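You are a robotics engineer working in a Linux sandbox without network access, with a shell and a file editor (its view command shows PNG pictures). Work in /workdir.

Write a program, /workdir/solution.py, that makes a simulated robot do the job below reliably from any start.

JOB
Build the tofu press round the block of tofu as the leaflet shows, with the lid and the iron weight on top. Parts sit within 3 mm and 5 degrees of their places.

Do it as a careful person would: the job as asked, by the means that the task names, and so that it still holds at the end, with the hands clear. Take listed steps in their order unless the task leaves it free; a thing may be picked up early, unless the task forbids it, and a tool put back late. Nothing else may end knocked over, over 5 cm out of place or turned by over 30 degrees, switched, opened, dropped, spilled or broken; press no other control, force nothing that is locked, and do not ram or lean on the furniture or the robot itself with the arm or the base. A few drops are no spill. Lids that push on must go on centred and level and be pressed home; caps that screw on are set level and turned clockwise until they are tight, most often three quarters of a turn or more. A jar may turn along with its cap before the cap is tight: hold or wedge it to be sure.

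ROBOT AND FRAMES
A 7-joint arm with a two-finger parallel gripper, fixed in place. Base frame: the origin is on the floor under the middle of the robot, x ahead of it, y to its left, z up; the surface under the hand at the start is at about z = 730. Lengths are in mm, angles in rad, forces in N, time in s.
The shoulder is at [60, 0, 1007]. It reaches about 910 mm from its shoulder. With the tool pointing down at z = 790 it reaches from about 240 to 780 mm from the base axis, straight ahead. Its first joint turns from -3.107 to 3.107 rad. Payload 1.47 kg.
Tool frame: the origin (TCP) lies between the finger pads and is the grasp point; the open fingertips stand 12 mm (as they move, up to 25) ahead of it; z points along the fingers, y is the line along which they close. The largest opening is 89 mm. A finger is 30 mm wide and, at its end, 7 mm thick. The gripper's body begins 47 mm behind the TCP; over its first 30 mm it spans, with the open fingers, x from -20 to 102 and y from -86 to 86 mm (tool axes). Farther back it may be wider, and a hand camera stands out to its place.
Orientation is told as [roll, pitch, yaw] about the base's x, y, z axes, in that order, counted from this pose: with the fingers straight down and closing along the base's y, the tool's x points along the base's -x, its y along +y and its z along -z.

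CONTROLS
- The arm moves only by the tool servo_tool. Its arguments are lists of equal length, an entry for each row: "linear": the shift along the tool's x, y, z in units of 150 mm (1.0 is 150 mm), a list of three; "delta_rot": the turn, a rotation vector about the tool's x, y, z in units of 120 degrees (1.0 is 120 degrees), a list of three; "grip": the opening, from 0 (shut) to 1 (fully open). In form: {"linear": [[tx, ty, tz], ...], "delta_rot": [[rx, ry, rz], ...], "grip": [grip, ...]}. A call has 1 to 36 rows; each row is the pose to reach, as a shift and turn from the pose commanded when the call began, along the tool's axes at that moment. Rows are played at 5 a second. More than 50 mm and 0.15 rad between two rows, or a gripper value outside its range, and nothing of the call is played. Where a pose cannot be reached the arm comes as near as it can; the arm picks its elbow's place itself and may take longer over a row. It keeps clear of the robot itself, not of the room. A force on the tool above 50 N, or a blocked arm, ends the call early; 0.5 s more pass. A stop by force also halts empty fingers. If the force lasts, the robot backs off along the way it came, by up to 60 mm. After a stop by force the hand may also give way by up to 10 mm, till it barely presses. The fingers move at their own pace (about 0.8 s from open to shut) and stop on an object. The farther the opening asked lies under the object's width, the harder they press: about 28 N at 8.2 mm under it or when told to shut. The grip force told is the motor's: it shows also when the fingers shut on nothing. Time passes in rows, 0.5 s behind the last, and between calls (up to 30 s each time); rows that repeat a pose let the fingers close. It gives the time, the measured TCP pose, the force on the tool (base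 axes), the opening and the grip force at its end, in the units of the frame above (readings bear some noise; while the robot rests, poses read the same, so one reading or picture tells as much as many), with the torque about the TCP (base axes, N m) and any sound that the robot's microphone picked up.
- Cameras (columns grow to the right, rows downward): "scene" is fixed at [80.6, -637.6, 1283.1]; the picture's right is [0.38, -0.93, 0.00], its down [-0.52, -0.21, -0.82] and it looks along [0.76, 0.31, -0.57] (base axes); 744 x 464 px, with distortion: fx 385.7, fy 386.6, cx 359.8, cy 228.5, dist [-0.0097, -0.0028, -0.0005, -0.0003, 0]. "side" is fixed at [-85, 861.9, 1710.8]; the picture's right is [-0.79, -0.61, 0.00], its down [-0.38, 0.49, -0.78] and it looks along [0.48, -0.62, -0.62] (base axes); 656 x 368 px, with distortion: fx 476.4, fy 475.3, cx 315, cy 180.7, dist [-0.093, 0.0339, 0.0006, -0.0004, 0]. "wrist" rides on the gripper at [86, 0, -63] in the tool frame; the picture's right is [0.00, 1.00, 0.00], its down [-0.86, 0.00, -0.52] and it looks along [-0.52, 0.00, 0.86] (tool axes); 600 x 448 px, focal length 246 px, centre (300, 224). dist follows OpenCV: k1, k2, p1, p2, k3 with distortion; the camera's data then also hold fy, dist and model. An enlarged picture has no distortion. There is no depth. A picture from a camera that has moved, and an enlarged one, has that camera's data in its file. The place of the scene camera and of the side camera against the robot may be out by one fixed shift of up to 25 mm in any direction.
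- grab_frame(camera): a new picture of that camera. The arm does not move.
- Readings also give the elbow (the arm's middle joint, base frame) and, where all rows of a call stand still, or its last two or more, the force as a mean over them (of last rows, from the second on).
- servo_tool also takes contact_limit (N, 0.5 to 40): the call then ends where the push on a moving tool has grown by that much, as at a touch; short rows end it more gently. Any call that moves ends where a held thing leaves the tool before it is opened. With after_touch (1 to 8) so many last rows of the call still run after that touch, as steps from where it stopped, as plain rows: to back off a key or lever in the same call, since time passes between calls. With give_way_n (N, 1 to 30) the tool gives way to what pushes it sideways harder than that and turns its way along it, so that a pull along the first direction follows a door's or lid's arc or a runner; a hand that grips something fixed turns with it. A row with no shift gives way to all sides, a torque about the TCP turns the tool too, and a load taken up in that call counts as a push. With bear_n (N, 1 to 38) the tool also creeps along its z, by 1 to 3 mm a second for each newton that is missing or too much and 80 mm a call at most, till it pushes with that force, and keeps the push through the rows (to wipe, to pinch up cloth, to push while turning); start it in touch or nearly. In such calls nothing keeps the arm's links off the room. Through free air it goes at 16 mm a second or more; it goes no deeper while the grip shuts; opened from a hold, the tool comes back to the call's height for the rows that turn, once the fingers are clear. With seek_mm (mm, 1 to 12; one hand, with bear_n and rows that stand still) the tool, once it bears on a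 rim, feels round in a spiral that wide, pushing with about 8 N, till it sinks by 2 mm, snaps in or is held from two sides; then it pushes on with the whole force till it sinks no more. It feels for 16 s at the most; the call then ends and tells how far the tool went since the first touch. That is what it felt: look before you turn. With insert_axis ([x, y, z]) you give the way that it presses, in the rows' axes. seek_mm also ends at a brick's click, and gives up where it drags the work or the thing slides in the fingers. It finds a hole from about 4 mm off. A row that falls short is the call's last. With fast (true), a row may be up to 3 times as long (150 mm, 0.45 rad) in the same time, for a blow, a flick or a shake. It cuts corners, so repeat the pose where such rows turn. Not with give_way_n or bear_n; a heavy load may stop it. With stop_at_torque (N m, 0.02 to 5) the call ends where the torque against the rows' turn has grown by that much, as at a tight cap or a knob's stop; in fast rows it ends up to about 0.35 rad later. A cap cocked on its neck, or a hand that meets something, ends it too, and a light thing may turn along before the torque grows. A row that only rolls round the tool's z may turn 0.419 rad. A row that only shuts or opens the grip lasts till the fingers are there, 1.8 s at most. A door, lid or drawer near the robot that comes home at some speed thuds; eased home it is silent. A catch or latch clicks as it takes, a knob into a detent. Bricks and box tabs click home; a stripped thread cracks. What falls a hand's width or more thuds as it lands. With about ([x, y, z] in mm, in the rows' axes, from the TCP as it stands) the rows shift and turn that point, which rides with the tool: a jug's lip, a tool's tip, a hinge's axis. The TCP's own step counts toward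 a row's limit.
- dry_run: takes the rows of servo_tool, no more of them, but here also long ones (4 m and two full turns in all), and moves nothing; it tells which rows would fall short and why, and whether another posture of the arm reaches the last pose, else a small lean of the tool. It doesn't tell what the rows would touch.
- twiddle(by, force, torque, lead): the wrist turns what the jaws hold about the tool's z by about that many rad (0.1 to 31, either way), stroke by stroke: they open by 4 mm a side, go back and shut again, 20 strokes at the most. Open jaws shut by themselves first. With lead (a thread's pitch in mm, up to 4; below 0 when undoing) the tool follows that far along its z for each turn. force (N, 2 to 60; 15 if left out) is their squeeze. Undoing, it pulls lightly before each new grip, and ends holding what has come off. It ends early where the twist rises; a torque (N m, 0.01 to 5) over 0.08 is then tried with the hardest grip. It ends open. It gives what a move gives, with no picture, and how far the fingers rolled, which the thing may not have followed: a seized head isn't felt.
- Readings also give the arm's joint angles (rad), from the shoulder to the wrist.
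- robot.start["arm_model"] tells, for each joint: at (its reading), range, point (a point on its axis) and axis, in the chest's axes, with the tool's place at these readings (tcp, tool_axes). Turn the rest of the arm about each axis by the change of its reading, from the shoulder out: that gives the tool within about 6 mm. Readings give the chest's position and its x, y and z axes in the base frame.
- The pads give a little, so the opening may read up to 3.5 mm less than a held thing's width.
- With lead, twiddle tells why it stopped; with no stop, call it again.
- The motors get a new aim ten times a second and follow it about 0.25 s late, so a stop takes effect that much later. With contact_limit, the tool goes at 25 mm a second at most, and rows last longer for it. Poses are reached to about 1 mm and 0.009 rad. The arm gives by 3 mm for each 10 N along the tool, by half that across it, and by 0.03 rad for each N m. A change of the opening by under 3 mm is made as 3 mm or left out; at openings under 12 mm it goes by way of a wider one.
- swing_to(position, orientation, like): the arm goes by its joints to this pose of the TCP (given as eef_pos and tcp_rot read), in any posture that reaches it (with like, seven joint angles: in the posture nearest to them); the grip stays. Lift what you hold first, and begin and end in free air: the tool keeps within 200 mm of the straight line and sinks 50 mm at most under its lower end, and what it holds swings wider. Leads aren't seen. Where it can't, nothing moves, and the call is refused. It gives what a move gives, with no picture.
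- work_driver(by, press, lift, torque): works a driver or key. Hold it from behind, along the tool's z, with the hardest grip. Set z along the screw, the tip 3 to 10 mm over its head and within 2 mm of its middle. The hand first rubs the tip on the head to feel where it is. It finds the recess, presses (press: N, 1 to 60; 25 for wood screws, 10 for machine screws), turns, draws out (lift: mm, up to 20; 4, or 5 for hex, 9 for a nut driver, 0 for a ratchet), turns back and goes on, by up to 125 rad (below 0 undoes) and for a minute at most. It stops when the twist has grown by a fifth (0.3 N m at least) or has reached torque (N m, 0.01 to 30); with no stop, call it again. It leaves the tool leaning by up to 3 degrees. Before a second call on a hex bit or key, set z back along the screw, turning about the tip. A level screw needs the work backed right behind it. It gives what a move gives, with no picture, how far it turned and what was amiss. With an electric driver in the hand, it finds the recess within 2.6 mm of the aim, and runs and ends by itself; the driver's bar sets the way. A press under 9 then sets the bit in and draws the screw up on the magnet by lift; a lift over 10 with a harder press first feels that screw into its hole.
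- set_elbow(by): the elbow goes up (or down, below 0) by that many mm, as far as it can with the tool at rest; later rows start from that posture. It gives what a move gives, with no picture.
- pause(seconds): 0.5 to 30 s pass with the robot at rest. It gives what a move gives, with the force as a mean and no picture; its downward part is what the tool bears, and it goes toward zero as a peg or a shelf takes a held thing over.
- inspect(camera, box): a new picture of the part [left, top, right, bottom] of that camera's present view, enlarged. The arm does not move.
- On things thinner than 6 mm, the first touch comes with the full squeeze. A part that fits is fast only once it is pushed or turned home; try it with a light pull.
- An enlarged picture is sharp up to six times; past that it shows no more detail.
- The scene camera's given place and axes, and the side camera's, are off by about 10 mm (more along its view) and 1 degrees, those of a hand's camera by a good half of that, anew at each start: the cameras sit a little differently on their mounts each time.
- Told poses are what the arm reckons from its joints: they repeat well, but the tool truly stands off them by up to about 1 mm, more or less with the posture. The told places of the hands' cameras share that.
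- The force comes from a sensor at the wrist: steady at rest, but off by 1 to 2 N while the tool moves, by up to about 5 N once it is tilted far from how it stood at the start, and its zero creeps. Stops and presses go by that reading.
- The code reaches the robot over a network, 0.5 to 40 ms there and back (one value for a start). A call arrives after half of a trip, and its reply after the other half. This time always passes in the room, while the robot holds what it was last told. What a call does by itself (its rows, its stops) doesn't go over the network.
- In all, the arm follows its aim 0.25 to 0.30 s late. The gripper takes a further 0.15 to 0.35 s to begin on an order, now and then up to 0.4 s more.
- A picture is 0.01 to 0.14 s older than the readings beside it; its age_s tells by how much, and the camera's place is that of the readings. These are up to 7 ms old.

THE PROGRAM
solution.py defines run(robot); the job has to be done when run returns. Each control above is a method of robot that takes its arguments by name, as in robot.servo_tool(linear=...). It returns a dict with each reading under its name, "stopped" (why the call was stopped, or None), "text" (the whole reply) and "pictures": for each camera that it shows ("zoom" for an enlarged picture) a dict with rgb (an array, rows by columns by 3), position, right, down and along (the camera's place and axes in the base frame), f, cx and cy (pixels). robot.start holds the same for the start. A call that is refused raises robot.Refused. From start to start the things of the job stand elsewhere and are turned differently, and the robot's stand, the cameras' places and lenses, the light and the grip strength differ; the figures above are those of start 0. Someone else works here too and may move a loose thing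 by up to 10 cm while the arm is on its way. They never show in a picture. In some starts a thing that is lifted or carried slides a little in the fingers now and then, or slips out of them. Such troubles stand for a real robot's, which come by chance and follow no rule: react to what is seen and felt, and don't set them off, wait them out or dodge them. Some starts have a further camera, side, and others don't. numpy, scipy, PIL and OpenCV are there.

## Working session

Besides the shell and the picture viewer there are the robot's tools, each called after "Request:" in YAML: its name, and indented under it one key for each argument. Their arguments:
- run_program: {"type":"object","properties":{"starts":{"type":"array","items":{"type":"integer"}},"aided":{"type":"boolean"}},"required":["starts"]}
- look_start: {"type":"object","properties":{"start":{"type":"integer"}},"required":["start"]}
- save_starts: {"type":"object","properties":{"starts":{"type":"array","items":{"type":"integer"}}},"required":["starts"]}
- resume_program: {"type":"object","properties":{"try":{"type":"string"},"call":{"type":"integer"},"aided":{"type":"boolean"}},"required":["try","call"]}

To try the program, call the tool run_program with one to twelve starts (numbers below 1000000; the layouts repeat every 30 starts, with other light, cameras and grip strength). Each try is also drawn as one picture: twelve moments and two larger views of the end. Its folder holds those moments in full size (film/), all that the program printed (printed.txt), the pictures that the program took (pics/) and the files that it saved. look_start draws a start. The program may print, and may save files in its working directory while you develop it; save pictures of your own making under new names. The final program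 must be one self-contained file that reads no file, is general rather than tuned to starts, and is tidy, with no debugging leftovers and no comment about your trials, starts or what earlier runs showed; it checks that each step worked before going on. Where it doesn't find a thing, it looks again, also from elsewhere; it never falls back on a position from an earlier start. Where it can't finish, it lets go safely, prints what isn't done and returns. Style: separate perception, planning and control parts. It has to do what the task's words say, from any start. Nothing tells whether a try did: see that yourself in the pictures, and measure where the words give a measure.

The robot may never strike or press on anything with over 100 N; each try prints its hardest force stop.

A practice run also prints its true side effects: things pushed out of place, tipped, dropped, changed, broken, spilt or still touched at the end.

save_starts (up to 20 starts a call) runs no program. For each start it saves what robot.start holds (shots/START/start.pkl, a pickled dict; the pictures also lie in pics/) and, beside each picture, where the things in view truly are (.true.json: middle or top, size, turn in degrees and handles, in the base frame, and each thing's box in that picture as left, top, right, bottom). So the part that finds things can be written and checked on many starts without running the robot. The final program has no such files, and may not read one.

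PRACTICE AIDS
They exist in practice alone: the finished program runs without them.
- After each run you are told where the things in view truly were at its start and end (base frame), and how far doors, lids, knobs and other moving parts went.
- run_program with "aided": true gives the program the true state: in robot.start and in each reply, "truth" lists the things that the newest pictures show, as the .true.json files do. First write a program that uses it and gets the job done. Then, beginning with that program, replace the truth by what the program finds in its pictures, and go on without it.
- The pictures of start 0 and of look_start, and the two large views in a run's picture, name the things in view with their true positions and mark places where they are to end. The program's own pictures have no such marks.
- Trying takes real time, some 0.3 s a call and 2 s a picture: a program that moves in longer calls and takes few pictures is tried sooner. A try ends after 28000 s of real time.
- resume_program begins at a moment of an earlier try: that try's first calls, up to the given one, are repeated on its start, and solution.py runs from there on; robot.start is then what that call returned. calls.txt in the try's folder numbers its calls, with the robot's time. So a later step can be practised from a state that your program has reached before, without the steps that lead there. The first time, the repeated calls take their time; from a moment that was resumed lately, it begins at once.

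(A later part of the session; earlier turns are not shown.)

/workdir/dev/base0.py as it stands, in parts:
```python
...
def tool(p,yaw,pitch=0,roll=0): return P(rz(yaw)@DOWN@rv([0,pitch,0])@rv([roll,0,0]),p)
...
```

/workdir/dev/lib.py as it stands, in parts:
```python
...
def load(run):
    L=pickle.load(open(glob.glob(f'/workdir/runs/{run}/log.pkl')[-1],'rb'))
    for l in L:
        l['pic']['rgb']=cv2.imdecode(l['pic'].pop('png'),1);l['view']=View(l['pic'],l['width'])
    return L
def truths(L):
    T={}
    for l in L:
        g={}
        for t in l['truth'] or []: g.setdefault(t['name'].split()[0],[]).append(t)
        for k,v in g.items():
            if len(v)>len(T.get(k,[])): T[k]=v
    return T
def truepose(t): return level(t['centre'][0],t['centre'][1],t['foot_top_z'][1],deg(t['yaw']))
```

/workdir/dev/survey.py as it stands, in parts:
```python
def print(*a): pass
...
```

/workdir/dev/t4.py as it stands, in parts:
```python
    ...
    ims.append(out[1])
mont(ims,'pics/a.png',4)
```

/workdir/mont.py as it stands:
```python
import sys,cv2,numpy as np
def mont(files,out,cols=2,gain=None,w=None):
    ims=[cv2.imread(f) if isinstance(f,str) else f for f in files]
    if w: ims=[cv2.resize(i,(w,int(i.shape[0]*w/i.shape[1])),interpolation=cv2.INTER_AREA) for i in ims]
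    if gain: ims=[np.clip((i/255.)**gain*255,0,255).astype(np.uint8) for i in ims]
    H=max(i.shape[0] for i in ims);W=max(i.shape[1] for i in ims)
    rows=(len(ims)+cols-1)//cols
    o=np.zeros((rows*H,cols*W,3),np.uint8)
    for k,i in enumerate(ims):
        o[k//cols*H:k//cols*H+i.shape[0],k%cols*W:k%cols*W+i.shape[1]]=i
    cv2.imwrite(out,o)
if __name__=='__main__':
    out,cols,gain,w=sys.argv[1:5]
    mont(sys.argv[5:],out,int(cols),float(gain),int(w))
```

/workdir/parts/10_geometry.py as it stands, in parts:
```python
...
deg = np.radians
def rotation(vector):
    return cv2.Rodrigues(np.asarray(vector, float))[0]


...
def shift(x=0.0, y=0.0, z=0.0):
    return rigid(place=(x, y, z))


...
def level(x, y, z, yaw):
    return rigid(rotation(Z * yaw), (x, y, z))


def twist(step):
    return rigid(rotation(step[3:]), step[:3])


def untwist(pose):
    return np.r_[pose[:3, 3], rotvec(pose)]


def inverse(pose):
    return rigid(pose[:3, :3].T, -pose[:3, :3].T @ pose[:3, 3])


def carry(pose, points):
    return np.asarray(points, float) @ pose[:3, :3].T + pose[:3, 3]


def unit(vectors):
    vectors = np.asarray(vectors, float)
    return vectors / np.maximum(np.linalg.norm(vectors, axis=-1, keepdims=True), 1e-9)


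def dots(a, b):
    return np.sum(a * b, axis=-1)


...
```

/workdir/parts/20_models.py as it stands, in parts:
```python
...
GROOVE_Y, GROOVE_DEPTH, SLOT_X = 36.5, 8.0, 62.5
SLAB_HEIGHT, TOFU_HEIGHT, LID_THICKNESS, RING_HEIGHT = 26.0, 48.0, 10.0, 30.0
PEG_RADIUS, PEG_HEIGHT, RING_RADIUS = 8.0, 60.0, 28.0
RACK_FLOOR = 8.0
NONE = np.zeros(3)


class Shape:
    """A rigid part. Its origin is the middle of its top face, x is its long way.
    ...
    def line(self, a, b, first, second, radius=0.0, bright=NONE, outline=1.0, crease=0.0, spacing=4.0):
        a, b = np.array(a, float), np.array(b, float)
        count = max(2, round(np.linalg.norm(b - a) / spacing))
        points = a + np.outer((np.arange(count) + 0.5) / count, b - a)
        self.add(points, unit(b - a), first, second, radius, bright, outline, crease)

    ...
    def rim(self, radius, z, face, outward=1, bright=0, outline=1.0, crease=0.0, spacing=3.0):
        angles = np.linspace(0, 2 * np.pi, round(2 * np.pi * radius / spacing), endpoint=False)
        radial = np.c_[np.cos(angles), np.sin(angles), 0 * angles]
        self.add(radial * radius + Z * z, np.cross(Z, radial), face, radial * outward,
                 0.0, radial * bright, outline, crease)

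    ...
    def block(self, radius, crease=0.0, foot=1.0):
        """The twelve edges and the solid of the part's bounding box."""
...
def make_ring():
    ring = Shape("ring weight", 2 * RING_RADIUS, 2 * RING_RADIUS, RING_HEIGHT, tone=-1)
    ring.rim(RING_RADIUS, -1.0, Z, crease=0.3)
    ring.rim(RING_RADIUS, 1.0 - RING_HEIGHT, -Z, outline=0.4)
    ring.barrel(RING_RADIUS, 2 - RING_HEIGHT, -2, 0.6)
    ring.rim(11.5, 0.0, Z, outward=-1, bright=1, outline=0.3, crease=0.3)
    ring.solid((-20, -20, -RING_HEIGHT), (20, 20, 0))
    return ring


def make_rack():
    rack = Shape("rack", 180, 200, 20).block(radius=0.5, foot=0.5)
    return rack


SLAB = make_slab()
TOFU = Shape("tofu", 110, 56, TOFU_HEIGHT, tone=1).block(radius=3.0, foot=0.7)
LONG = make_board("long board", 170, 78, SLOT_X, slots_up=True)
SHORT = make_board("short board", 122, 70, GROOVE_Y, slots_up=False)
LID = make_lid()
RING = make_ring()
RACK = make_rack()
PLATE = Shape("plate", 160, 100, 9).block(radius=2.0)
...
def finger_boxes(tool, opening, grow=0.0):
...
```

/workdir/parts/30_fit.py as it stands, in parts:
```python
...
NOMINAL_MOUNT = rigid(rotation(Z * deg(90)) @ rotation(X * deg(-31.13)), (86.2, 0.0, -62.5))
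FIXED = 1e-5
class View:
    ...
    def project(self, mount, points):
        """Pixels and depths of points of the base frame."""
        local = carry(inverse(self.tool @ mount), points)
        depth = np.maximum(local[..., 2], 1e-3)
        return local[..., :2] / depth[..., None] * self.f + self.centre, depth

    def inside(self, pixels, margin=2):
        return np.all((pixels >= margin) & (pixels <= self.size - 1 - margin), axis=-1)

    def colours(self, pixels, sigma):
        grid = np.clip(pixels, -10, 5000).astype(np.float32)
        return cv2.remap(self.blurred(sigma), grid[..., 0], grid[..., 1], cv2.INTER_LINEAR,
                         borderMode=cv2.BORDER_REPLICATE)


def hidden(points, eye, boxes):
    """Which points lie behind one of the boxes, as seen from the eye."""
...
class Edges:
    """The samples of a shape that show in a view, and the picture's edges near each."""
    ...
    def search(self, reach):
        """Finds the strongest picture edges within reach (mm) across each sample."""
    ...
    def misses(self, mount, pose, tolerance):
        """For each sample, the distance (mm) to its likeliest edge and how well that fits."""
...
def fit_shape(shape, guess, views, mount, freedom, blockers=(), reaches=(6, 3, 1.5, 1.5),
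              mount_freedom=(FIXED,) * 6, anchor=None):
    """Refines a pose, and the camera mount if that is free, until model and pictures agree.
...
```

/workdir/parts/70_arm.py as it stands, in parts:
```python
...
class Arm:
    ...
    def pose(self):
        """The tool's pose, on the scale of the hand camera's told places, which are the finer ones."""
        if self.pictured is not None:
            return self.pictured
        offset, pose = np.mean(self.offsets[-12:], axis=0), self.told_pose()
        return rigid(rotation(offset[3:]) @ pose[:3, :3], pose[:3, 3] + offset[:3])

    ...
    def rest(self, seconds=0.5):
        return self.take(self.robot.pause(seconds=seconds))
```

```bash
cd /workdir; cat > dev/t5.py <<'E'
exec(open('/workdir/dev/lib.py').read())
RUNS=['004_start8','004_start17']+['005_start%d'%i for i in(0,1,3,4,5,7,10,12,13,18)]
def face_col(shape,pose,views,M,pts,own=None):
    cs=[]
    for v in views:
        w=carry(pose,pts);uv,d=v.project(M,w);ok=v.inside(uv)&(d>20)&~hidden(w,(v.tool@M)[:3,3],finger_boxes(v.tool,v.opening,3))
        if ok.any(): cs.append(v.colours(uv[None,ok],0.8)[0])
    return np.log(np.median(np.vstack(cs),0)+4)
out={}
for r in RUNS:
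    L=load(r);T=truths(L);V=lambda t:[l['view'] for l in L if l['tag']==t]
    f=fit_shape(SLAB,truepose(T['grooved'][0]),V('slab'),NOMINAL_MOUNT,[20,20,5,FIXED,FIXED,.1],reaches=(16,12,8,5,3,1.5,1.5),mount_freedom=[5,5,5,.01,.01,.01])
    M=f.mount;out[r]=M
    e=untwist(inverse(truepose(T['grooved'][0]))@f.pose)
    per=np.array([untwist(inverse(f.pose)@fit_shape(SLAB,f.pose,[v],M,[5,5,5,FIXED,FIXED,.02]).pose) for v in V('slab')])
    print(r[4:],len(V('slab')),'%.2f'%f.score,(f.pose-truepose(T['grooved'][0]))[:3,3].round(1),'%.2f'%np.degrees(e[5]),(untwist(inverse(NOMINAL_MOUNT)@M)*[1,1,1,57,57,57]).round(1),per.std(0)[[0,1,2,5]]*[1,1,1,57])
    g=lambda a,b:np.array([(x,y,0) for x in np.linspace(-a,a,5) for y in np.linspace(-b,b,4)])
    ref=face_col(SLAB,f.pose,V('survey'),M,g(45,20));s=''
    for n,pts in(('firm',g(45,20)),('pressing',g(48,22)),('iron',g(16,16)),('blue',g(60,40)),('long',g(45,1))):
        c=face_col(None,truepose(T[n][0]),V('survey'),M,pts)-ref;s+=' %s %.2f %.2f %.2f |'%(n,c[1],c[0]-c[1],c[2]-c[1])
    c=face_col(None,level(500,-480,730,0),V('survey'),M,g(150,30))-ref
    print('      ',np.exp(ref).round(),s,'table %.2f %.2f %.2f'%(c[1],c[0]-c[1],c[2]-c[1]))
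pickle.dump(out,open('dev/mounts.pkl','wb'))
E
python3 dev/t5.py
```

```text
start8 8 0.83 [-0.5 -0.5 -0.4] 0.13 [-1.3 -2.8 10.8  0.5 -0.2 -0. ] [0.538 0.452 0.33  0.069]
       [106. 105. 102.]  firm 0.03 0.07 -0.15 | pressing 0.30 -0.09 -0.15 | iron -1.79 0.10 -0.10 | blue -0.66 -0.18 0.21 | long 0.56 0.11 -0.22 | table -0.12 -0.20 -0.19
start17 8 0.84 [-0.   1.  -1.7] -0.25 [ 2.3 -1.4  4.6  0.1  0.1 -0. ] [0.43  0.661 0.331 0.048]
       [113. 117. 112.]  firm 0.38 0.04 -0.07 | pressing -0.35 -0.12 -0.26 | iron -1.82 0.04 -0.12 | blue -0.96 -0.10 0.09 | long 0.39 0.12 -0.23 | table -0.19 -0.19 -0.18
start0 8 0.77 [-0.8  0.9 -1.4] 0.23 [ 0.8  1.6 -3.1 -0.  -0.4 -0.3] [0.748 0.594 0.579 0.089]
       [49. 50. 48.]  firm 1.22 -0.08 0.14 | pressing -0.24 -0.08 -0.39 | iron -1.38 0.01 0.00 | blue -0.47 -0.11 0.05 | long 0.41 0.10 -0.16 | table -0.28 -0.14 -0.35
start1 8 0.86 [-1.   1.1 -0.3] -0.36 [ 0.6 -1.1 -2.1  0.7 -0.7  0.3] [0.358 0.136 0.223 0.024]
       [140. 147. 149.]  firm 0.08 0.03 -0.11 | pressing -0.69 -0.17 -0.25 | iron -1.67 -0.00 -0.02 | blue -1.07 -0.18 0.20 | long 0.31 0.08 -0.21 | table -0.59 -0.18 -0.20
start3 8 0.88 [-0.4  0.3 -0.9] -0.46 [ 1.5 -4.3 -4.7 -0.4  0.4  0.3] [0.144 1.012 0.419 0.035]
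       [91. 78. 63.]  firm 0.49 0.03 -0.09 | pressing -0.16 -0.13 -0.24 | iron -0.90 -0.05 0.13 | blue -0.21 -0.13 0.15 | long 0.34 0.10 -0.21 | table 0.00 -0.19 -0.19
start4 7 0.90 [ 0.2 -0.5 -0.5] 0.05 [ 1.   2.1 -8.9  0.5  0.4  0.3] [0.287 0.132 0.227 0.033]
       [73. 60. 47.]  firm 0.55 0.01 -0.03 | pressing -0.09 -0.08 -0.19 | iron -1.41 0.13 -0.06 | blue -0.31 -0.11 0.14 | long 0.50 0.09 -0.22 | table -0.09 -0.17 -0.21
start5 8 0.84 [ 1.  -0.1 -0.7] -0.35 [ 1.9  2.7 -0.8 -0.2  0.5  0.1] [0.946 0.647 0.504 0.104]
       [107. 113. 112.]  firm 0.18 0.04 -0.12 | pressing -0.20 -0.11 -0.19 | iron -1.31 0.04 0.00 | blue -0.66 -0.19 0.20 | long 0.51 0.12 -0.22 | table -0.02 -0.20 -0.18
start7 7 0.88 [-1.   0.5 -0.2] 0.33 [-5.   4.5  0.6  0.   0.   0.3] [0.262 0.157 0.269 0.057]
       [145. 150. 144.]  firm 0.41 0.04 -0.08 | pressing -0.13 -0.16 -0.22 | iron -1.67 0.04 -0.09 | blue -0.67 -0.19 0.18 | long 0.51 0.06 -0.17 | table -0.14 -0.20 -0.19
start10 7 0.89 [-0.  -1.  -0.7] -0.39 [ 0.8  2.9 -4.6  0.4 -0.3  0.1] [0.323 0.14  0.267 0.038]
       [72. 71. 59.]  firm 0.30 0.03 -0.07 | pressing -0.12 -0.18 -0.20 | iron -1.33 0.07 -0.11 | blue -0.33 -0.15 0.15 | long 0.30 0.03 -0.18 | table -0.10 -0.18 -0.19
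start12 8 0.77 [-0.1  0.6 -1.5] -0.35 [-0.5 -4.4  1.8  0.2  0.5  0.5] [0.637 0.966 0.936 0.05 ]
       [111. 111. 104.]  firm 0.20 0.04 -0.12 | pressing -0.36 -0.15 -0.21 | iron -1.59 0.01 -0.10 | blue -0.93 -0.18 0.18 | long 0.58 0.10 -0.24 | table -0.05 -0.20 -0.17
start13 8 0.91 [-0.9 -0.8 -0.5] -0.47 [-4.   0.7 -1.3 -0.   0.1  0.5] [0.841 0.24  0.519 0.066]
       [60. 56. 43.]  firm 0.37 0.04 -0.11 | pressing -0.16 -0.19 -0.24 | iron -1.46 -0.03 0.15 | blue -0.51 -0.11 0.14 | long 0.31 0.12 -0.22 | table -0.22 -0.18 -0.21
start18 8 0.79 [-1.2 -0.  -0.7] 0.41 [ 4.2 -5.4  0.6 -0.8 -0.7 -0.5] [0.492 0.689 0.289 0.022]
       [124. 129. 127.]  firm -0.01 0.06 -0.13 | pressing -0.37 -0.10 -0.21 | iron -1.69 0.08 -0.10 | blue -0.66 -0.16 0.17 | long 0.52 0.11 -0.20 | table -0.25 -0.19 -0.19
```

```bash
cd /workdir; cat > dev/t6.py <<'E'
exec(open('/workdir/dev/lib.py').read())
MM=pickle.load(open('dev/mounts.pkl','rb'))
ims=[]
for r,M in MM.items():
    L=load(r);T=truths(L);V=lambda t:[l['view'] for l in L if l['tag']==t]
    if r[4:] in('start3','start12','start5'):
        f=fit_shape(SLAB,truepose(T['grooved'][0]),V('slab'),M,[20,20,5,FIXED,FIXED,.1])
        for v in V('slab'):
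            g=fit_shape(SLAB,f.pose,[v],M,[5,5,5,FIXED,FIXED,.02]);print(r,(g.pose-f.pose)[:3,3].round(1),'%.2f %d'%(g.score,g.seen),v.tool[:3,3].round())
    v=V('survey')[1];s=.2
    ys=np.arange(-30,30,s);zs=np.arange(32,-45,-s)
    G=np.stack([np.full((len(zs),len(ys)),15.),*np.meshgrid(ys,zs)],-1)
    uv,_=v.project(M,carry(v.tool,G));im=v.colours(uv,0.5)
    im=(255*np.clip(im/160,0,1)**.5).astype(np.uint8)[...,::-1].copy()
    for y in(-v.opening/2,v.opening/2): cv2.line(im,(int((y+30)/s),0),(int((y+30)/s),500),(0,255,255))
    for z in(24.8,0,-20): cv2.line(im,(0,int((32-z)/s)),(300,int((32-z)/s)),(0,255,255))
    cv2.putText(im,'%s %.1f'%(r[9:],v.opening),(5,15),0,.5,(255,0,255));ims.append(im)
mont(ims,'pics/a.png',6)
E
python3 dev/t6.py
```

```text
005_start3 [0.2 0.  1. ] 0.94 305 [ 540.  -30. 1100.]
005_start3 [-0.  -1.8  1.4] 0.91 135 [ 540. -330. 1100.]
005_start3 [0.1 0.1 1. ] 0.92 307 [ 540.   30. 1100.]
005_start3 [-0.   2.   1.2] 0.90 89 [ 540.  331. 1101.]
005_start3 [-0.1 -0.7  0.4] 0.91 307 [ 511. -105.  952.]
005_start3 [ 0.1 -0.   0.1] 0.94 310 [509. -14. 971.]
005_start3 [-0.1  0.4  0.6] 0.91 307 [511.  74. 952.]
005_start3 [-0.   0.   0.4] 0.94 315 [ 510. -125.  941.]
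005_start5 [ 0.5 -0.2  0.8] 0.89 295 [ 540.  -30. 1100.]
005_start5 [ 0.6 -1.6  1.6] 0.88 173 [ 540. -330. 1100.]
005_start5 [0.6 0.5 1.1] 0.91 301 [ 540.   30. 1099.]
005_start5 [1.  2.2 2.5] 0.87 123 [ 540.  331. 1101.]
005_start5 [ 0.1 -0.7  0.7] 0.84 298 [ 397. -105.  953.]
005_start5 [-0.  -0.2  1.1] 0.91 303 [394. -14. 970.]
005_start5 [-0.4  1.3  1.1] 0.91 297 [397.  74. 952.]
005_start5 [-0.  -0.   0.6] 0.90 309 [ 397. -126.  940.]
005_start12 [-1.3  0.7 -0.5] 0.86 300 [ 540.  -30. 1100.]
005_start12 [-0.2 -1.   0.7] 0.89 141 [ 541. -330. 1100.]
005_start12 [-0.   0.2  2. ] 0.84 300 [ 540.   31. 1099.]
005_start12 [-0.9  2.4  2.1] 0.90 199 [ 540.  330. 1099.]
005_start12 [ 0.5 -1.   0.9] 0.88 307 [671. -55. 953.]
005_start12 [ 0.2 -0.2  1. ] 0.84 309 [667.  35. 971.]
005_start12 [-0.3 -0.2 -0.3] 0.89 307 [669. 123. 952.]
005_start12 [-0.1  0.1 -0.1] 0.85 315 [670. -77. 942.]
```

View /workdir/pics/a.png

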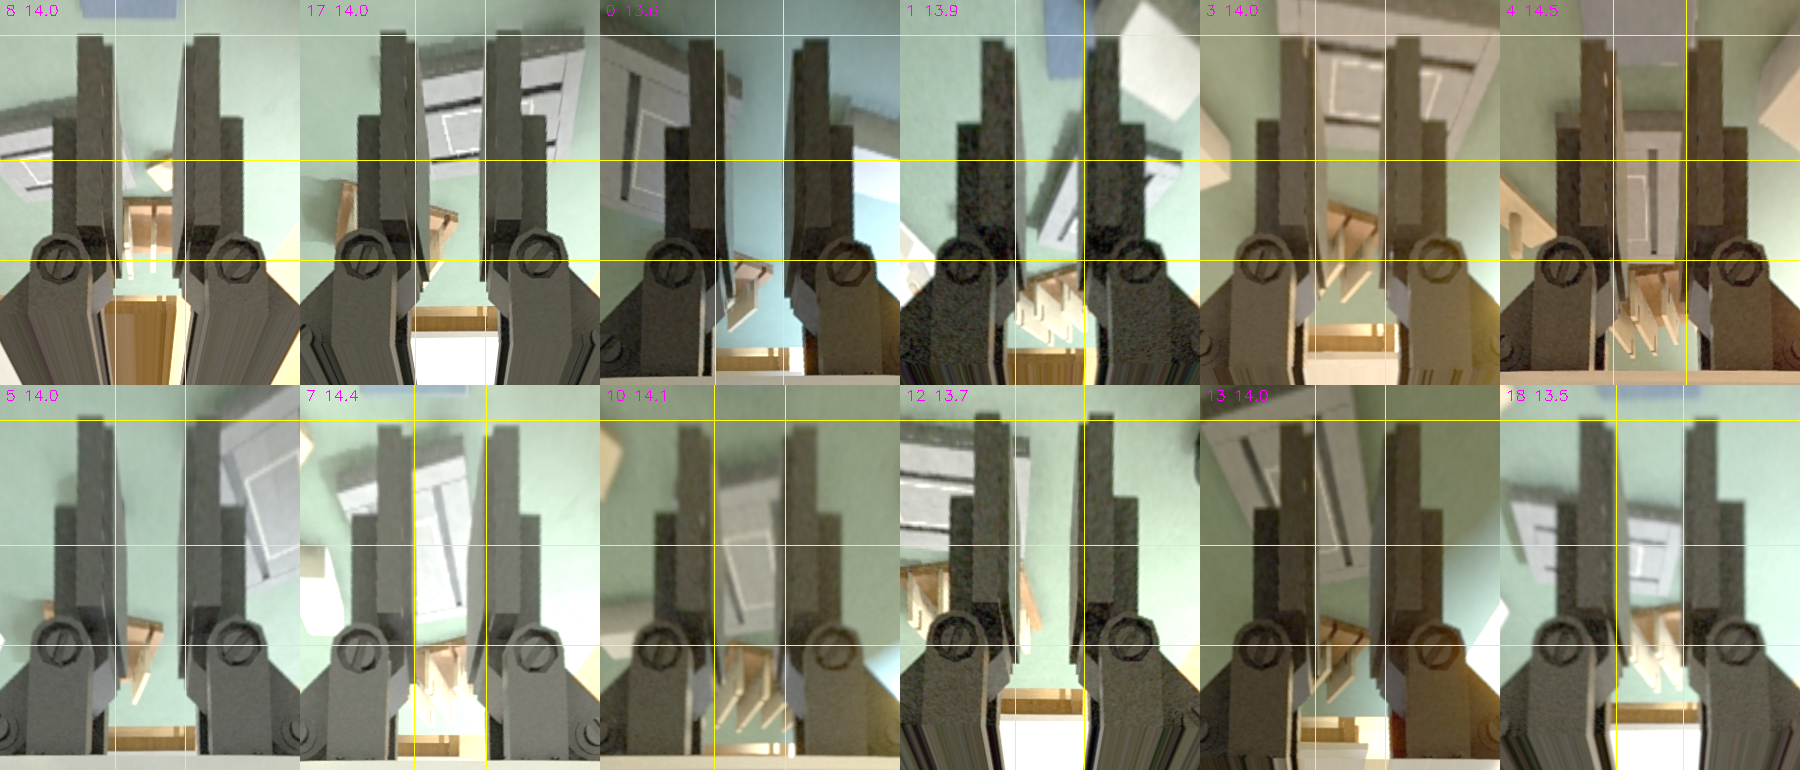

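```bash
cd /workdir; cat > dev/t7.py <<'E'
exec(open('/workdir/dev/lib.py').read())
from scipy.optimize import least_squares
MM=pickle.load(open('dev/mounts.pkl','rb'))
for r,M in MM.items():
    L=load(r);T=truths(L);V=[l['view'] for l in L if l['tag']=='slab']
    f=fit_shape(SLAB,truepose(T['grooved'][0]),V,M,[20,20,5,FIXED,FIXED,.1])
    D=[]
    for v in V:
        g=fit_shape(SLAB,f.pose,[v],M,[5,5,5,.01,.01,.02]);e=Edges(v,M,SLAB,g.pose,[]);e.search(1.5);m,s=e.misses(M,g.pose,1.)
        k=s>.5;D.append((v,e.points[k],(e.pixels+e.normal*(m/e.scale)[:,None])[k],e.normal[k],e.scale[k],np.sqrt(e.weight[k])))
    def res(x,use):
        x=x*use;o=[];S=f.pose@twist(np.r_[x[6:9],0,0,x[9]]);Mm=M@twist(x[:6])
        for v,p,uv,n,sc,w in D:
            l=carry(inverse(v.tool@Mm)@S,p);q=l[:,:2]/l[:,2:];q=q*(1+x[10]+x[11]*dots(q,q)[:,None])+x[12:14];q[:,1]*=1+x[14]
            o.append(dots(q*v.f+v.centre-uv,n)*sc*w)
        return np.concatenate(o)
    s=r[4:]
    for nm,u in(('none',[0,0,0,0,0]),('f',[1,0,0,0,0]),('k',[0,1,0,0,0]),('fk',[1,1,0,0,0]),('fc',[1,0,1,1,0]),('all',[1,1,1,1,0])):
        use=np.r_[[1]*10,u];o=least_squares(res,np.zeros(15),args=(use,),x_scale='jac');s+=' | %s %.3f %s z%.1f'%(nm,o.fun.std(),(o.x[10:][np.array(u)>0]*100).round(2),(f.pose[2,3]+o.x[8]-756))
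    print(s)
E
python3 dev/t7.py
```

```text
start8 | none 0.282 [] z-0.2 | f 0.277 [-0.39] z-0.2 | k 0.279 [-0.21] z-0.2 | fk 0.273 [-0.4  -0.22] z-0.2 | fc 0.270 [-0.52 -0.2  -0.24] z-0.1 | all 0.270 [-0.48 -0.09 -0.2  -0.14] z-0.1
start17 | none 0.264 [] z-1.9 | f 0.263 [-0.14] z-1.9 | k 0.264 [0.34] z-1.9 | fk 0.263 [-0.14  0.31] z-1.9 | fc 0.256 [-0.45  0.01 -0.84] z-1.9 | all 0.252 [-0.55  1.19 -0.07 -1.12] z-1.9
start0 | none 0.335 [] z-1.1 | f 0.310 [-0.78] z-1.0 | k 0.335 [0.07] z-1.1 | fk 0.308 [-0.82  0.4 ] z-1.0 | fc 0.297 [-1.27  0.06 -0.94] z-0.9 | all 0.271 [-1.99  1.96  0.41 -1.82] z-0.8
start1 | none 0.178 [] z-0.2 | f 0.176 [-0.18] z-0.2 | k 0.176 [-0.15] z-0.2 | fk 0.175 [-0.2  -0.16] z-0.2 | fc 0.170 [-0.32  0.16 -0.31] z-0.1 | all 0.166 [-0.49  0.63  0.22 -0.93] z-0.1
start3 | none 0.234 [] z-0.9 | f 0.206 [-0.68] z-0.8 | k 0.233 [0.41] z-0.9 | fk 0.206 [-0.68  0.01] z-0.8 | fc 0.206 [-0.75  0.08 -0.2 ] z-0.8 | all 0.206 [-0.77  0.26  0.08 -0.29] z-0.8
start4 | none 0.193 [] z-0.4 | f 0.191 [-0.29] z-0.4 | k 0.193 [0.13] z-0.4 | fk 0.191 [-0.29  0.12] z-0.4 | fc 0.191 [-0.28  0.15  0.02] z-0.4 | all 0.189 [-0.37  0.78  0.17 -0.56] z-0.4
start5 | none 0.243 [] z-0.8 | f 0.236 [-0.32] z-0.7 | k 0.243 [0.07] z-0.8 | fk 0.235 [-0.39  0.36] z-0.7 | fc 0.225 [-0.68  0.25 -0.59] z-0.6 | all 0.216 [-1.12  1.    0.14 -1.02] z-0.6
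start7 | none 0.196 [] z-0.1 | f 0.192 [-0.34] z-0.1 | k 0.196 [0.04] z-0.1 | fk 0.192 [-0.34  0.01] z-0.1 | fc 0.190 [-0.32  0.39  0.07] z-0.1 | all 0.190 [-0.28 -0.3   0.4   0.24] z-0.0
start10 | none 0.177 [] z-0.7 | f 0.177 [-0.09] z-0.7 | k 0.176 [-0.27] z-0.7 | fk 0.176 [-0.09 -0.26] z-0.7 | fc 0.173 [-0.18  0.47 -0.38] z-0.6 | all 0.173 [-0.2   0.15  0.46 -0.47] z-0.6
start12 | none 0.351 [] z-1.8 | f 0.343 [-0.38] z-1.7 | k 0.350 [0.2] z-1.8 | fk 0.337 [-0.58  0.89] z-1.7 | fc 0.331 [-0.9  -0.15 -0.92] z-1.7 | all 0.312 [-1.57  1.67 -0.16 -1.37] z-1.6
start13 | none 0.181 [] z-0.5 | f 0.180 [-0.19] z-0.4 | k 0.181 [0.18] z-0.5 | fk 0.180 [-0.19  0.18] z-0.4 | fc 0.180 [-0.16 -0.1   0.09] z-0.4 | all 0.179 [-0.18  0.2  -0.11  0.02] z-0.4
start18 | none 0.274 [] z-0.6 | f 0.259 [-0.66] z-0.5 | k 0.268 [-0.34] z-0.5 | fk 0.253 [-0.67 -0.35] z-0.5 | fc 0.245 [-0.86 -0.16 -0.55] z-0.4 | all 0.244 [-0.95  0.29 -0.17 -0.82] z-0.4
```

```bash
cd /workdir; python3 - <<'E'
import re
s=open('parts/20_models.py').read()
s=s.replace("SLAB_HEIGHT, TOFU_HEIGHT, LID_THICKNESS, RING_HEIGHT = 26.0, 48.0, 10.0, 30.0","SLAB_HEIGHT, TOFU_HEIGHT, LID_THICKNESS, RING_HEIGHT = 26.0, 48.0, 12.0, 30.0")
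s=s.replace("PEG_RADIUS, PEG_HEIGHT, RING_RADIUS = 8.0, 60.0, 28.0","PEG_RADIUS, PEG_HEIGHT, RING_RADIUS = 9.0, 58.0, 28.0")
s=s.replace("ring.rim(11.5,","ring.rim(12.0,")
s=s.replace('''def make_rack():
    rack = Shape("rack", 180, 200, 20).block(radius=0.5, foot=0.5)
    return rack
''','''def make_leaflet():
    """A sheet that leans back; its origin is the middle of its lower edge."""
    leaflet = Shape("leaflet", 420, 193, 0, tone=1)
    leaflet.line((-208, 0, 2), (208, 0, 2), Z, Z, bright=Y, crease=1.0, spacing=8.0)
    for s in (-1, 1):
        foot = np.array([s * 210, 0, 2])
        leaflet.line(foot, foot + 200 * LEAFLET_UP, Z, Z, bright=-X * s, crease=1.0, spacing=8.0)
    return leaflet


def joined(name, size, members):
    """One shape out of several (shape, pose) pairs."""
    whole = Shape(name, *size, tone=1)
    for shape, pose in members:
        samples = shape.samples.copy()
        samples[:, :3] = carry(pose, samples[:, :3])
        whole.samples = np.vstack([whole.samples, samples])
        whole.solids += [(carry(pose, centre), half) for centre, half in shape.solids]
    return whole
''')
s=s.replace('RACK = make_rack()','''RACK = Shape("rack", 180, 200, 20).block(radius=0.5, foot=0.5)
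RACK_PLACES = [(board, shift(0, y, RACK_FLOOR + board.size[2] - RACK.size[2]))
               for board, y in ((SHORT, -78), (SHORT, -26), (LONG, 26), (LONG, 78))]
FULL_RACK = joined("rack", RACK.size, [(RACK, np.eye(4))] + RACK_PLACES)
LEAFLET = make_leaflet()''')
s=s.replace("NONE = np.zeros(3)","NONE = np.zeros(3)\nLEAFLET_UP = np.array([0, np.sin(deg(28)), np.cos(deg(28))])")
open('parts/20_models.py','w').write(s)
E
cat > parts/40_find.py <<'E'

# =============================================================================
# Perception: searching the table for a part
# =============================================================================

WORK_AREA = ((220.0, 1000.0), (-620.0, 660.0))


class TableMap:
    """Edge directions of several views, laid onto level planes over the table."""

    CELL = 2.5
    DIRECTIONS = 24

    def __init__(self, views, mount, area=WORK_AREA):
        self.views, self.mount = views, mount
        self.xs, self.ys = (np.arange(low, high, self.CELL) for low, high in area)
        self.planes = {}

    def plane(self, z):
        """For each direction, how clearly the views show an edge that is brighter that way."""
        z = round(z)
        if z not in self.planes:
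            grid = np.stack(np.meshgrid(self.xs, self.ys, [z], indexing="ij"), -1)[:, :, 0]
            total = np.zeros((self.DIRECTIONS,) + grid.shape[:2], np.float32)
            count = np.full(grid.shape[:2], 0.5, np.float32)
            for view in self.views:
                self.add_view(view, grid, total, count)
            self.planes[z] = total / count
        return self.planes[z]

    def add_view(self, view, grid, total, count):
        pixels, depth = view.project(self.mount, grid)
        eye = (view.tool @ self.mount)[:3, 3]
        steep = unit(eye - grid)[..., 2]
        valid = view.inside(pixels, 3) & (depth > 40) & (steep > 0.45)
        coarse = grid[::4, ::4]
        covered = hidden(coarse.reshape(-1, 3), eye, finger_boxes(view.tool, view.opening, 3.0))
        valid &= ~np.kron(covered.reshape(coarse.shape[:2]), np.ones((4, 4), bool))[:len(self.xs), :len(self.ys)]
        if not valid.any():
            return
        sigma = 0.8 if np.median(depth[valid]) / view.f > 0.4 * self.CELL else 2.0
        image = np.log(view.colours(pixels, sigma) + 15)
        dx, dy = (cv2.Sobel(image, cv2.CV_32F, j, 1 - j, scale=0.25) for j in (0, 1))
        power = np.sum(dx ** 2 + dy ** 2, axis=2)
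        weight = (valid * steep ** 2).astype(np.float32)
        strength = power / (power + 0.15 ** 2)
        angle = np.arctan2(dy @ np.float32([1, 0.3, 0]), dx @ np.float32([1, 0.3, 0]))
        bins = np.round(angle * self.DIRECTIONS / (2 * np.pi)).astype(int) % self.DIRECTIONS
        layers = np.zeros_like(total)
        np.put_along_axis(layers, bins[None], (strength * valid)[None], 0)
        layers = np.maximum(layers, 0.8 * np.maximum(np.roll(layers, 1, 0), np.roll(layers, -1, 0)))
        for layer, sums in zip(layers, total):
            sums += cv2.GaussianBlur(cv2.dilate(layer, np.ones((2, 2))), (0, 0), 0.8) * weight
        count += weight

    def candidates(self, shape, rest, heights, sweep, count):
        """The best few poses of a shape that lies like `rest`, turned by up to `sweep`.

        Its level edges at the given heights (in its own frame) are matched.
        """
        point = carry(rest, shape.samples[:, :3])
        tangent, first, second, bright = (shape.samples[:, i:i + 3] @ rest[:3, :3].T for i in range(3, 15, 3))
        radius = shape.samples[:, 15]
        outward = unit((first + second) * (1, 1, 0))
        point = point + (outward + Z) * radius[:, None] * 0.8
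        polar = bright.any(1) | bool(shape.tone)
        bright = np.where(bright.any(1)[:, None], bright, -outward * (shape.tone or 1))
        nearest = np.argmin(np.abs(point[:, 2:] - rest[2, 3] - np.array(heights)), axis=1)
        z = rest[2, 3] + np.array(heights)[nearest]
        usable = (np.abs(point[:, 2] - z) < 3) & (np.maximum(first[:, 2], second[:, 2]) > 0.5)
        usable &= np.hypot(bright[:, 0], bright[:, 1]) > 0.5
        cells = np.round(np.c_[point[:, :2] / 8, bright[:, :2]])[usable]
        chosen = np.flatnonzero(usable)[np.unique(cells, axis=0, return_index=True)[1]]

        extent = np.hypot(point[chosen, 0], point[chosen, 1]).max()
        pad = int(extent / self.CELL) + 2
        planes = {h: np.pad(self.plane(h), ((0, 0), (pad, pad), (pad, pad))) for h in set(z[chosen])}
        best = np.zeros((len(self.xs), len(self.ys)), np.float32)
        best_yaw = np.zeros_like(best)
        for yaw in np.linspace(0, sweep, max(1, int(sweep * extent / 5)), endpoint=False):
            spin = rotation(Z * yaw)
            steps = np.round(point[chosen] @ spin.T / self.CELL).astype(int) + pad
            facing = (np.arctan2(bright[chosen, 1], bright[chosen, 0]) + yaw) * self.DIRECTIONS / (2 * np.pi)
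            score = np.zeros_like(best)
            for (i, j, _), k, n in zip(steps, np.round(facing).astype(int), chosen):
                for flip in (0,) if polar[n] else (0, self.DIRECTIONS // 2):
                    score += planes[z[n]][(k + flip) % self.DIRECTIONS, i:i + len(self.xs), j:j + len(self.ys)]
            best_yaw[score > best] = yaw
            best = np.maximum(best, score)
        peaks = np.argwhere((best == ndimage.maximum_filter(best, 13)) & (best > 0))
        peaks = sorted(map(tuple, peaks), key=lambda p: -best[p])[:count]
        return [(best[i, j] / len(chosen), level(self.xs[i], self.ys[j], 0, best_yaw[i, j]) @ rest) for i, j in peaks]


def surface_colour(points, views, mount, blockers=()):
    """The median colour at some points: log brightness, redness and blueness."""
    seen = []
    for view in views:
        pixels, depth = view.project(mount, points)
        boxes = finger_boxes(view.tool, view.opening, 3.0) + list(blockers)
        free = view.inside(pixels) & (depth > 20) & ~hidden(points, (view.tool @ mount)[:3, 3], boxes)
        if free.any():
            seen.append(view.colours(pixels[None, free], 0.8)[0])
    if not seen:
        return None
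    red, green, blue = np.log(np.vstack(seen) + 4).T
    return np.median([green, red - green, blue - green], axis=1)

E
cat > dev/t8.py <<'E'
exec(open('/workdir/dev/lib.py').read())
MM=pickle.load(open('dev/mounts.pkl','rb'))
FL=[9,9,1,FIXED,FIXED,.1]
for r,M in MM.items():
    L=load(r);T=truths(L);V=[l['view'] for l in L if l['tag']=='survey']
    t0=time.time();print(r)
    tm=TableMap(V,M)
    for shape,key,z,hs,sw,fr in((SLAB,'grooved',26,[0],np.pi,FL),(TOFU,'firm',52,[0],np.pi,[9,9,8,.1,.1,.1]),(LID,'pressing',12,[0],np.pi,FL),(RING,'iron',30,[0],0,FL),(PLATE,'blue',9,[0],np.pi,FL),(FULL_RACK,'long',20,[58,66],2*np.pi,FL),(LEAFLET,'leaflet',0,[2],2*np.pi,FL)):
        m=M
        if shape is SLAB: c=TableMap(V[:1],NOMINAL_MOUNT).candidates(shape,shift(z=730+z),hs,sw,4);m=NOMINAL_MOUNT
        else: c=tm.candidates(shape,shift(z=730+z),hs,sw,4)
        tp=np.mean([t['centre'] for t in (T['long']+T['short'] if key=='long' else T.get(key,[dict(centre=[0,0,0])]))],0)
        if key=='leaflet': tp[0]-=96
        s=''
        g=lambda a,b:np.array([(x,y,0) for x in np.linspace(-a,a,5) for y in np.linspace(-b,b,4)])
        for sc,p in c:
            f=fit_shape(shape,p,V[:1] if shape is SLAB else V,m,fr if shape is not SLAB else [9,9,9,.02,.02,.1],reaches=(8,4,2))
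            d=np.linalg.norm(f.pose[:2,3]-tp[:2])
            col=surface_colour(carry(f.pose,g(*shape.size[:2]*.33)),V,M)
            if shape is SLAB and not s: ref=col
            s+=' | %s %.2f %.2f'%('OK%.0f'%d if d<15 else '--',sc,f.score)
            if shape in(TOFU,LID,RING,PLATE) and (d<15 or f.score>.45) and col is not None:s+=str((col-ref).round(2))
        print('  ',shape.name[:5],s)
    print('  t',round(time.time()-t0,1))
E
python3 dev/t8.py
```

```text
004_start8
   slab  | OK4 0.43 0.52 | -- 0.20 0.19 | -- 0.18 0.25 | -- 0.18 0.21
   tofu  | OK5 0.66 0.87[ 0.04  0.08 -0.16] | -- 0.43 0.35 | -- 0.40 0.31 | -- 0.39 0.34
   lid  | OK2 0.78 0.68[ 0.51  0.12 -0.24] | -- 0.49 0.25 | -- 0.45 0.26 | -- 0.41 0.24
   ring   | OK1 0.49 0.73[-1.69  0.08 -0.11] | -- 0.21 0.24 | -- 0.20 0.27 | -- 0.20 0.27
   plate  | -- 0.64 0.50[-0.88  0.45 -0.62] | OK2 0.63 0.48[-0.65 -0.19  0.19] | -- 0.61 0.43 | -- 0.60 0.44
   rack  | OK1 0.66 0.67 | -- 0.49 0.41 | -- 0.49 0.41 | -- 0.43 0.28
   leafl  | OK2 0.79 0.77 | -- 0.42 0.28 | -- 0.41 0.26 | -- 0.41 0.24
  t 8.1
004_start17
   slab  | OK4 0.50 0.57 | -- 0.25 0.25 | -- 0.20 0.20 | -- 0.20 0.24
   tofu  | OK1 0.63 0.81[ 0.45  0.04 -0.08] | -- 0.38 0.30 | -- 0.37 0.30 | -- 0.37 0.20
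   lid  | OK2 0.71 0.52[-0.07  0.17 -0.33] | -- 0.51 0.33 | -- 0.44 0.23 | -- 0.43 0.19
   ring   | OK2 0.45 0.72[-1.79  0.06 -0.09] | -- 0.22 0.24 | -- 0.21 0.23 | -- 0.20 0.20
   plate  | -- 0.59 0.27 | -- 0.58 0.45 | -- 0.56 0.38 | -- 0.55 0.38
   rack  | OK2 0.54 0.71 | -- 0.42 0.40 | -- 0.41 0.42 | -- 0.40 0.39
   leafl  | OK2 0.77 0.73 | -- 0.30 0.15 | -- 0.30 0.18 | -- 0.29 0.08
  t 7.6
005_start0
   slab  | OK6 0.49 0.58 | -- 0.21 0.19 | -- 0.20 0.20 | -- 0.19 0.32
   tofu  | OK1 0.65 0.62[ 1.24 -0.08  0.15] | -- 0.52 0.25 | -- 0.47 0.32 | -- 0.47 0.38
   lid  | OK2 0.68 0.50[ 0.1   0.19 -0.45] | -- 0.54 0.30 | -- 0.47 0.25 | -- 0.46 0.23
   ring   | OK2 0.50 0.64[-1.34  0.01  0.  ] | -- 0.31 0.23 | -- 0.20 0.18 | -- 0.20 0.24
   plate  | OK1 0.57 0.59[-0.45 -0.12  0.05] | -- 0.56 0.28 | -- 0.55 0.33 | -- 0.54 0.29
   rack  | OK1 0.61 0.65 | -- 0.45 0.41 | -- 0.43 0.33 | -- 0.37 0.33
   leafl  | OK0 0.76 0.56 | -- 0.42 0.15 | -- 0.40 0.18 | -- 0.38 0.23
  t 7.8
005_start1
   slab  | OK9 0.41 0.46 | -- 0.22 0.21 | -- 0.20 0.24 | -- 0.18 0.21
   tofu  | OK4 0.73 0.68[ 0.09  0.05 -0.1 ] | -- 0.54 0.60[-0.02  0.   -0.  ] | -- 0.46 0.31 | -- 0.45 0.39
   lid  | OK2 0.74 0.63[-0.4   0.17 -0.34] | -- 0.65 0.33 | -- 0.54 0.25 | -- 0.53 0.24
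   ring   | OK1 0.58 0.60[-1.67  0.01 -0.02] | -- 0.32 0.22 | -- 0.26 0.30 | -- 0.25 0.29
   plate  | -- 0.67 0.29 | -- 0.66 0.34 | -- 0.60 0.30 | -- 0.58 0.31
   rack  | OK2 0.56 0.70 | -- 0.48 0.42 | -- 0.42 0.38 | -- 0.41 0.43
   leafl  | -- 0.78 0.77 | -- 0.47 0.26 | -- 0.45 0.30 | -- 0.43 0.14
  t 7.4
005_start3
   slab  | OK6 0.52 0.50 | -- 0.24 0.21 | -- 0.20 0.19 | -- 0.20 0.17
   tofu  | OK1 0.64 0.83[ 0.53  0.04 -0.1 ] | -- 0.37 0.41 | -- 0.37 0.29 | -- 0.36 0.34
   lid  | OK1 0.62 0.68[ 0.25  0.15 -0.33] | -- 0.47 0.29 | -- 0.41 0.32 | -- 0.40 0.28
   ring   | OK1 0.50 0.73[-0.85 -0.03  0.1 ] | -- 0.20 0.26 | -- 0.19 0.14 | -- 0.17 0.20
   plate  | OK1 0.57 0.59[-0.16 -0.12  0.13] | -- 0.55 0.34 | -- 0.54 0.25 | -- 0.53 0.31
   rack  | OK1 0.64 0.73 | -- 0.48 0.43 | -- 0.46 0.42 | -- 0.44 0.39
   leafl  | OK3 0.76 0.74 | -- 0.36 0.14 | -- 0.30 0.15 | -- 0.28 0.12
  t 7.5
005_start4
   slab  | OK7 0.49 0.61 | -- 0.20 0.18 | -- 0.20 0.23 | -- 0.19 0.21
   tofu  | -- 0.63 0.55[ 0.07  0.   -0.  ] | OK1 0.62 0.87[ 0.6   0.03 -0.06] | -- 0.58 0.60[0.06 0.   0.  ] | -- 0.56 0.52[0.05 0.   0.  ]
   lid  | OK0 0.76 0.63[ 0.31  0.14 -0.3 ] | -- 0.65 0.42 | -- 0.59 0.37 | -- 0.57 0.35
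   ring   | OK1 0.51 0.81[-1.32  0.04  0.02] | -- 0.22 0.26 | -- 0.22 0.25 | -- 0.22 0.22
   plate  | -- 0.64 0.44 | -- 0.63 0.47[ 0.03 -0.   -0.  ] | -- 0.62 0.47[ 0.05 -0.    0.01] | -- 0.61 0.52[ 0.02  0.   -0.01]
   rack  | OK1 0.66 0.76 | -- 0.52 0.47 | -- 0.48 0.42 | -- 0.48 0.42
   leafl  | OK2 0.79 0.81 | -- 0.49 0.35 | -- 0.49 0.29 | -- 0.48 0.28
  t 8.8
005_start5
   slab  | OK8 0.52 0.48 | -- 0.23 0.21 | -- 0.20 0.18 | -- 0.19 0.22
   tofu  | OK1 0.57 0.91[ 0.26  0.04 -0.12] | -- 0.39 0.25 | -- 0.39 0.14 | -- 0.36 0.21
   lid  | OK1 0.74 0.61[ 0.23  0.14 -0.31] | -- 0.54 0.20 | -- 0.49 0.15 | -- 0.45 0.13
   ring   | OK1 0.60 0.69[-1.18  0.02 -0.01] | -- 0.21 0.25 | -- 0.20 0.22 | -- 0.19 0.16
   plate  | -- 0.60 0.35 | -- 0.60 0.26 | -- 0.59 0.34 | -- 0.57 0.35
   rack  | OK1 0.57 0.65 | -- 0.43 0.35 | -- 0.42 0.38 | -- 0.41 0.35
   leafl  | -- 0.77 0.66 | -- 0.36 0.15 | -- 0.35 0.13 | -- 0.35 0.17
  t 8.3
005_start7
   slab  | OK7 0.53 0.51 | -- 0.25 0.19 | -- 0.21 0.20 | -- 0.20 0.18
   tofu  | OK2 0.61 0.83[ 0.44  0.04 -0.09] | -- 0.50 0.44 | -- 0.46 0.46[-0.04  0.   -0.01] | -- 0.45 0.47[ 0.04  0.   -0.  ]
   lid  | OK2 0.73 0.62[ 0.13  0.14 -0.3 ] | -- 0.61 0.31 | -- 0.55 0.28 | -- 0.54 0.25
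   ring   | OK1 0.49 0.78[-1.63  0.04 -0.07] | -- 0.23 0.26 | -- 0.22 0.21 | -- 0.22 0.27
   plate  | -- 0.62 0.36 | -- 0.61 0.39 | -- 0.60 0.33 | -- 0.60 0.31
   rack  | OK1 0.67 0.64 | -- 0.51 0.37 | -- 0.48 0.39 | -- 0.48 0.36
   leafl  | OK9 0.77 0.76 | -- 0.51 0.17 | -- 0.49 0.22 | -- 0.45 0.17
  t 7.4
005_start10
   slab  | OK3 0.51 0.43 | -- 0.22 0.19 | -- 0.22 0.19 | -- 0.19 0.16
   tofu  | OK1 0.66 0.80[ 0.32  0.03 -0.08] | -- 0.58 0.47[ 0.02  0.   -0.  ] | -- 0.52 0.42 | -- 0.49 0.40
   lid  | OK1 0.74 0.52[ 0.21  0.15 -0.31] | -- 0.59 0.30 | -- 0.53 0.25 | -- 0.53 0.27
   ring   | OK1 0.49 0.71[-1.16  0.04 -0.07] | -- 0.21 0.14 | -- 0.18 0.25 | -- 0.17 0.18
   plate  | -- 0.59 0.26 | -- 0.59 0.32 | -- 0.59 0.31 | -- 0.59 0.27
   rack  | OK1 0.66 0.60 | -- 0.52 0.40 | -- 0.50 0.36 | -- 0.46 0.35
   leafl  | OK1 0.76 0.60 | -- 0.42 0.16 | -- 0.42 0.18 | -- 0.40 0.20
  t 7.7
005_start12
   slab  | OK6 0.48 0.53 | -- 0.31 0.31 | -- 0.25 0.22 | -- 0.22 0.20
   tofu  | OK4 0.73 0.63[ 0.22  0.06 -0.11] | -- 0.40 0.24 | -- 0.36 0.29 | -- 0.36 0.33
   lid  | OK1 0.68 0.56[-0.07  0.16 -0.32] | -- 0.60 0.28 | -- 0.43 0.22 | -- 0.40 0.30
   ring   | OK2 0.50 0.57[-1.48  0.02 -0.03] | -- 0.25 0.27 | -- 0.25 0.26 | -- 0.23 0.24
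   plate  | -- 0.60 0.38 | -- 0.59 0.34 | OK1 0.58 0.47[-0.92 -0.18  0.16] | -- 0.58 0.37
   rack  | OK1 0.55 0.65 | -- 0.41 0.37 | -- 0.39 0.37 | -- 0.35 0.22
   leafl  | OK3 0.74 0.52 | -- 0.39 0.18 | -- 0.38 0.19 | -- 0.37 0.18
  t 7.3
005_start13
   slab  | OK4 0.55 0.55 | -- 0.24 0.22 | -- 0.23 0.15 | -- 0.19 0.23
   tofu  | OK3 0.69 0.91[ 0.36  0.06 -0.14] | -- 0.54 0.61[ 0.03 -0.   -0.01] | -- 0.50 0.53[ 0.01  0.   -0.01] | -- 0.50 0.36
   lid  | OK2 0.74 0.64[ 0.25  0.15 -0.32] | -- 0.59 0.32 | -- 0.53 0.23 | -- 0.51 0.25
   ring   | OK1 0.49 0.77[-1.42 -0.05  0.14] | -- 0.19 0.18 | -- 0.17 0.18 | -- 0.17 0.18
   plate  | -- 0.64 0.38 | -- 0.63 0.35 | -- 0.63 0.30 | -- 0.59 0.32
   rack  | OK1 0.64 0.68 | -- 0.48 0.42 | -- 0.45 0.36 | -- 0.37 0.34
   leafl  | OK5 0.76 0.74 | -- 0.69 0.50 | -- 0.69 0.54 | -- 0.67 0.49
  t 7.6
005_start18
   slab  | OK5 0.44 0.44 | -- 0.24 0.21 | -- 0.19 0.21 | -- 0.18 0.23
   tofu  | OK2 0.50 0.73[ 0.05  0.07 -0.14] | -- 0.42 0.40 | -- 0.40 0.39 | -- 0.36 0.22
   lid  | OK2 0.71 0.60[ 0.04  0.16 -0.32] | -- 0.49 0.22 | -- 0.42 0.30 | -- 0.41 0.24
   ring   | OK0 0.57 0.65[-1.63  0.05 -0.13] | -- 0.24 0.22 | -- 0.23 0.22 | -- 0.23 0.25
   plate  | -- 0.58 0.33 | -- 0.57 0.40 | -- 0.57 0.29 | -- 0.56 0.38
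   rack  | OK1 0.64 0.61 | -- 0.50 0.37 | -- 0.49 0.33 | -- 0.47 0.36
   leafl  | OK1 0.79 0.70 | -- 0.46 0.15 | -- 0.39 0.36 | -- 0.37 0.34
  t 7.3
```

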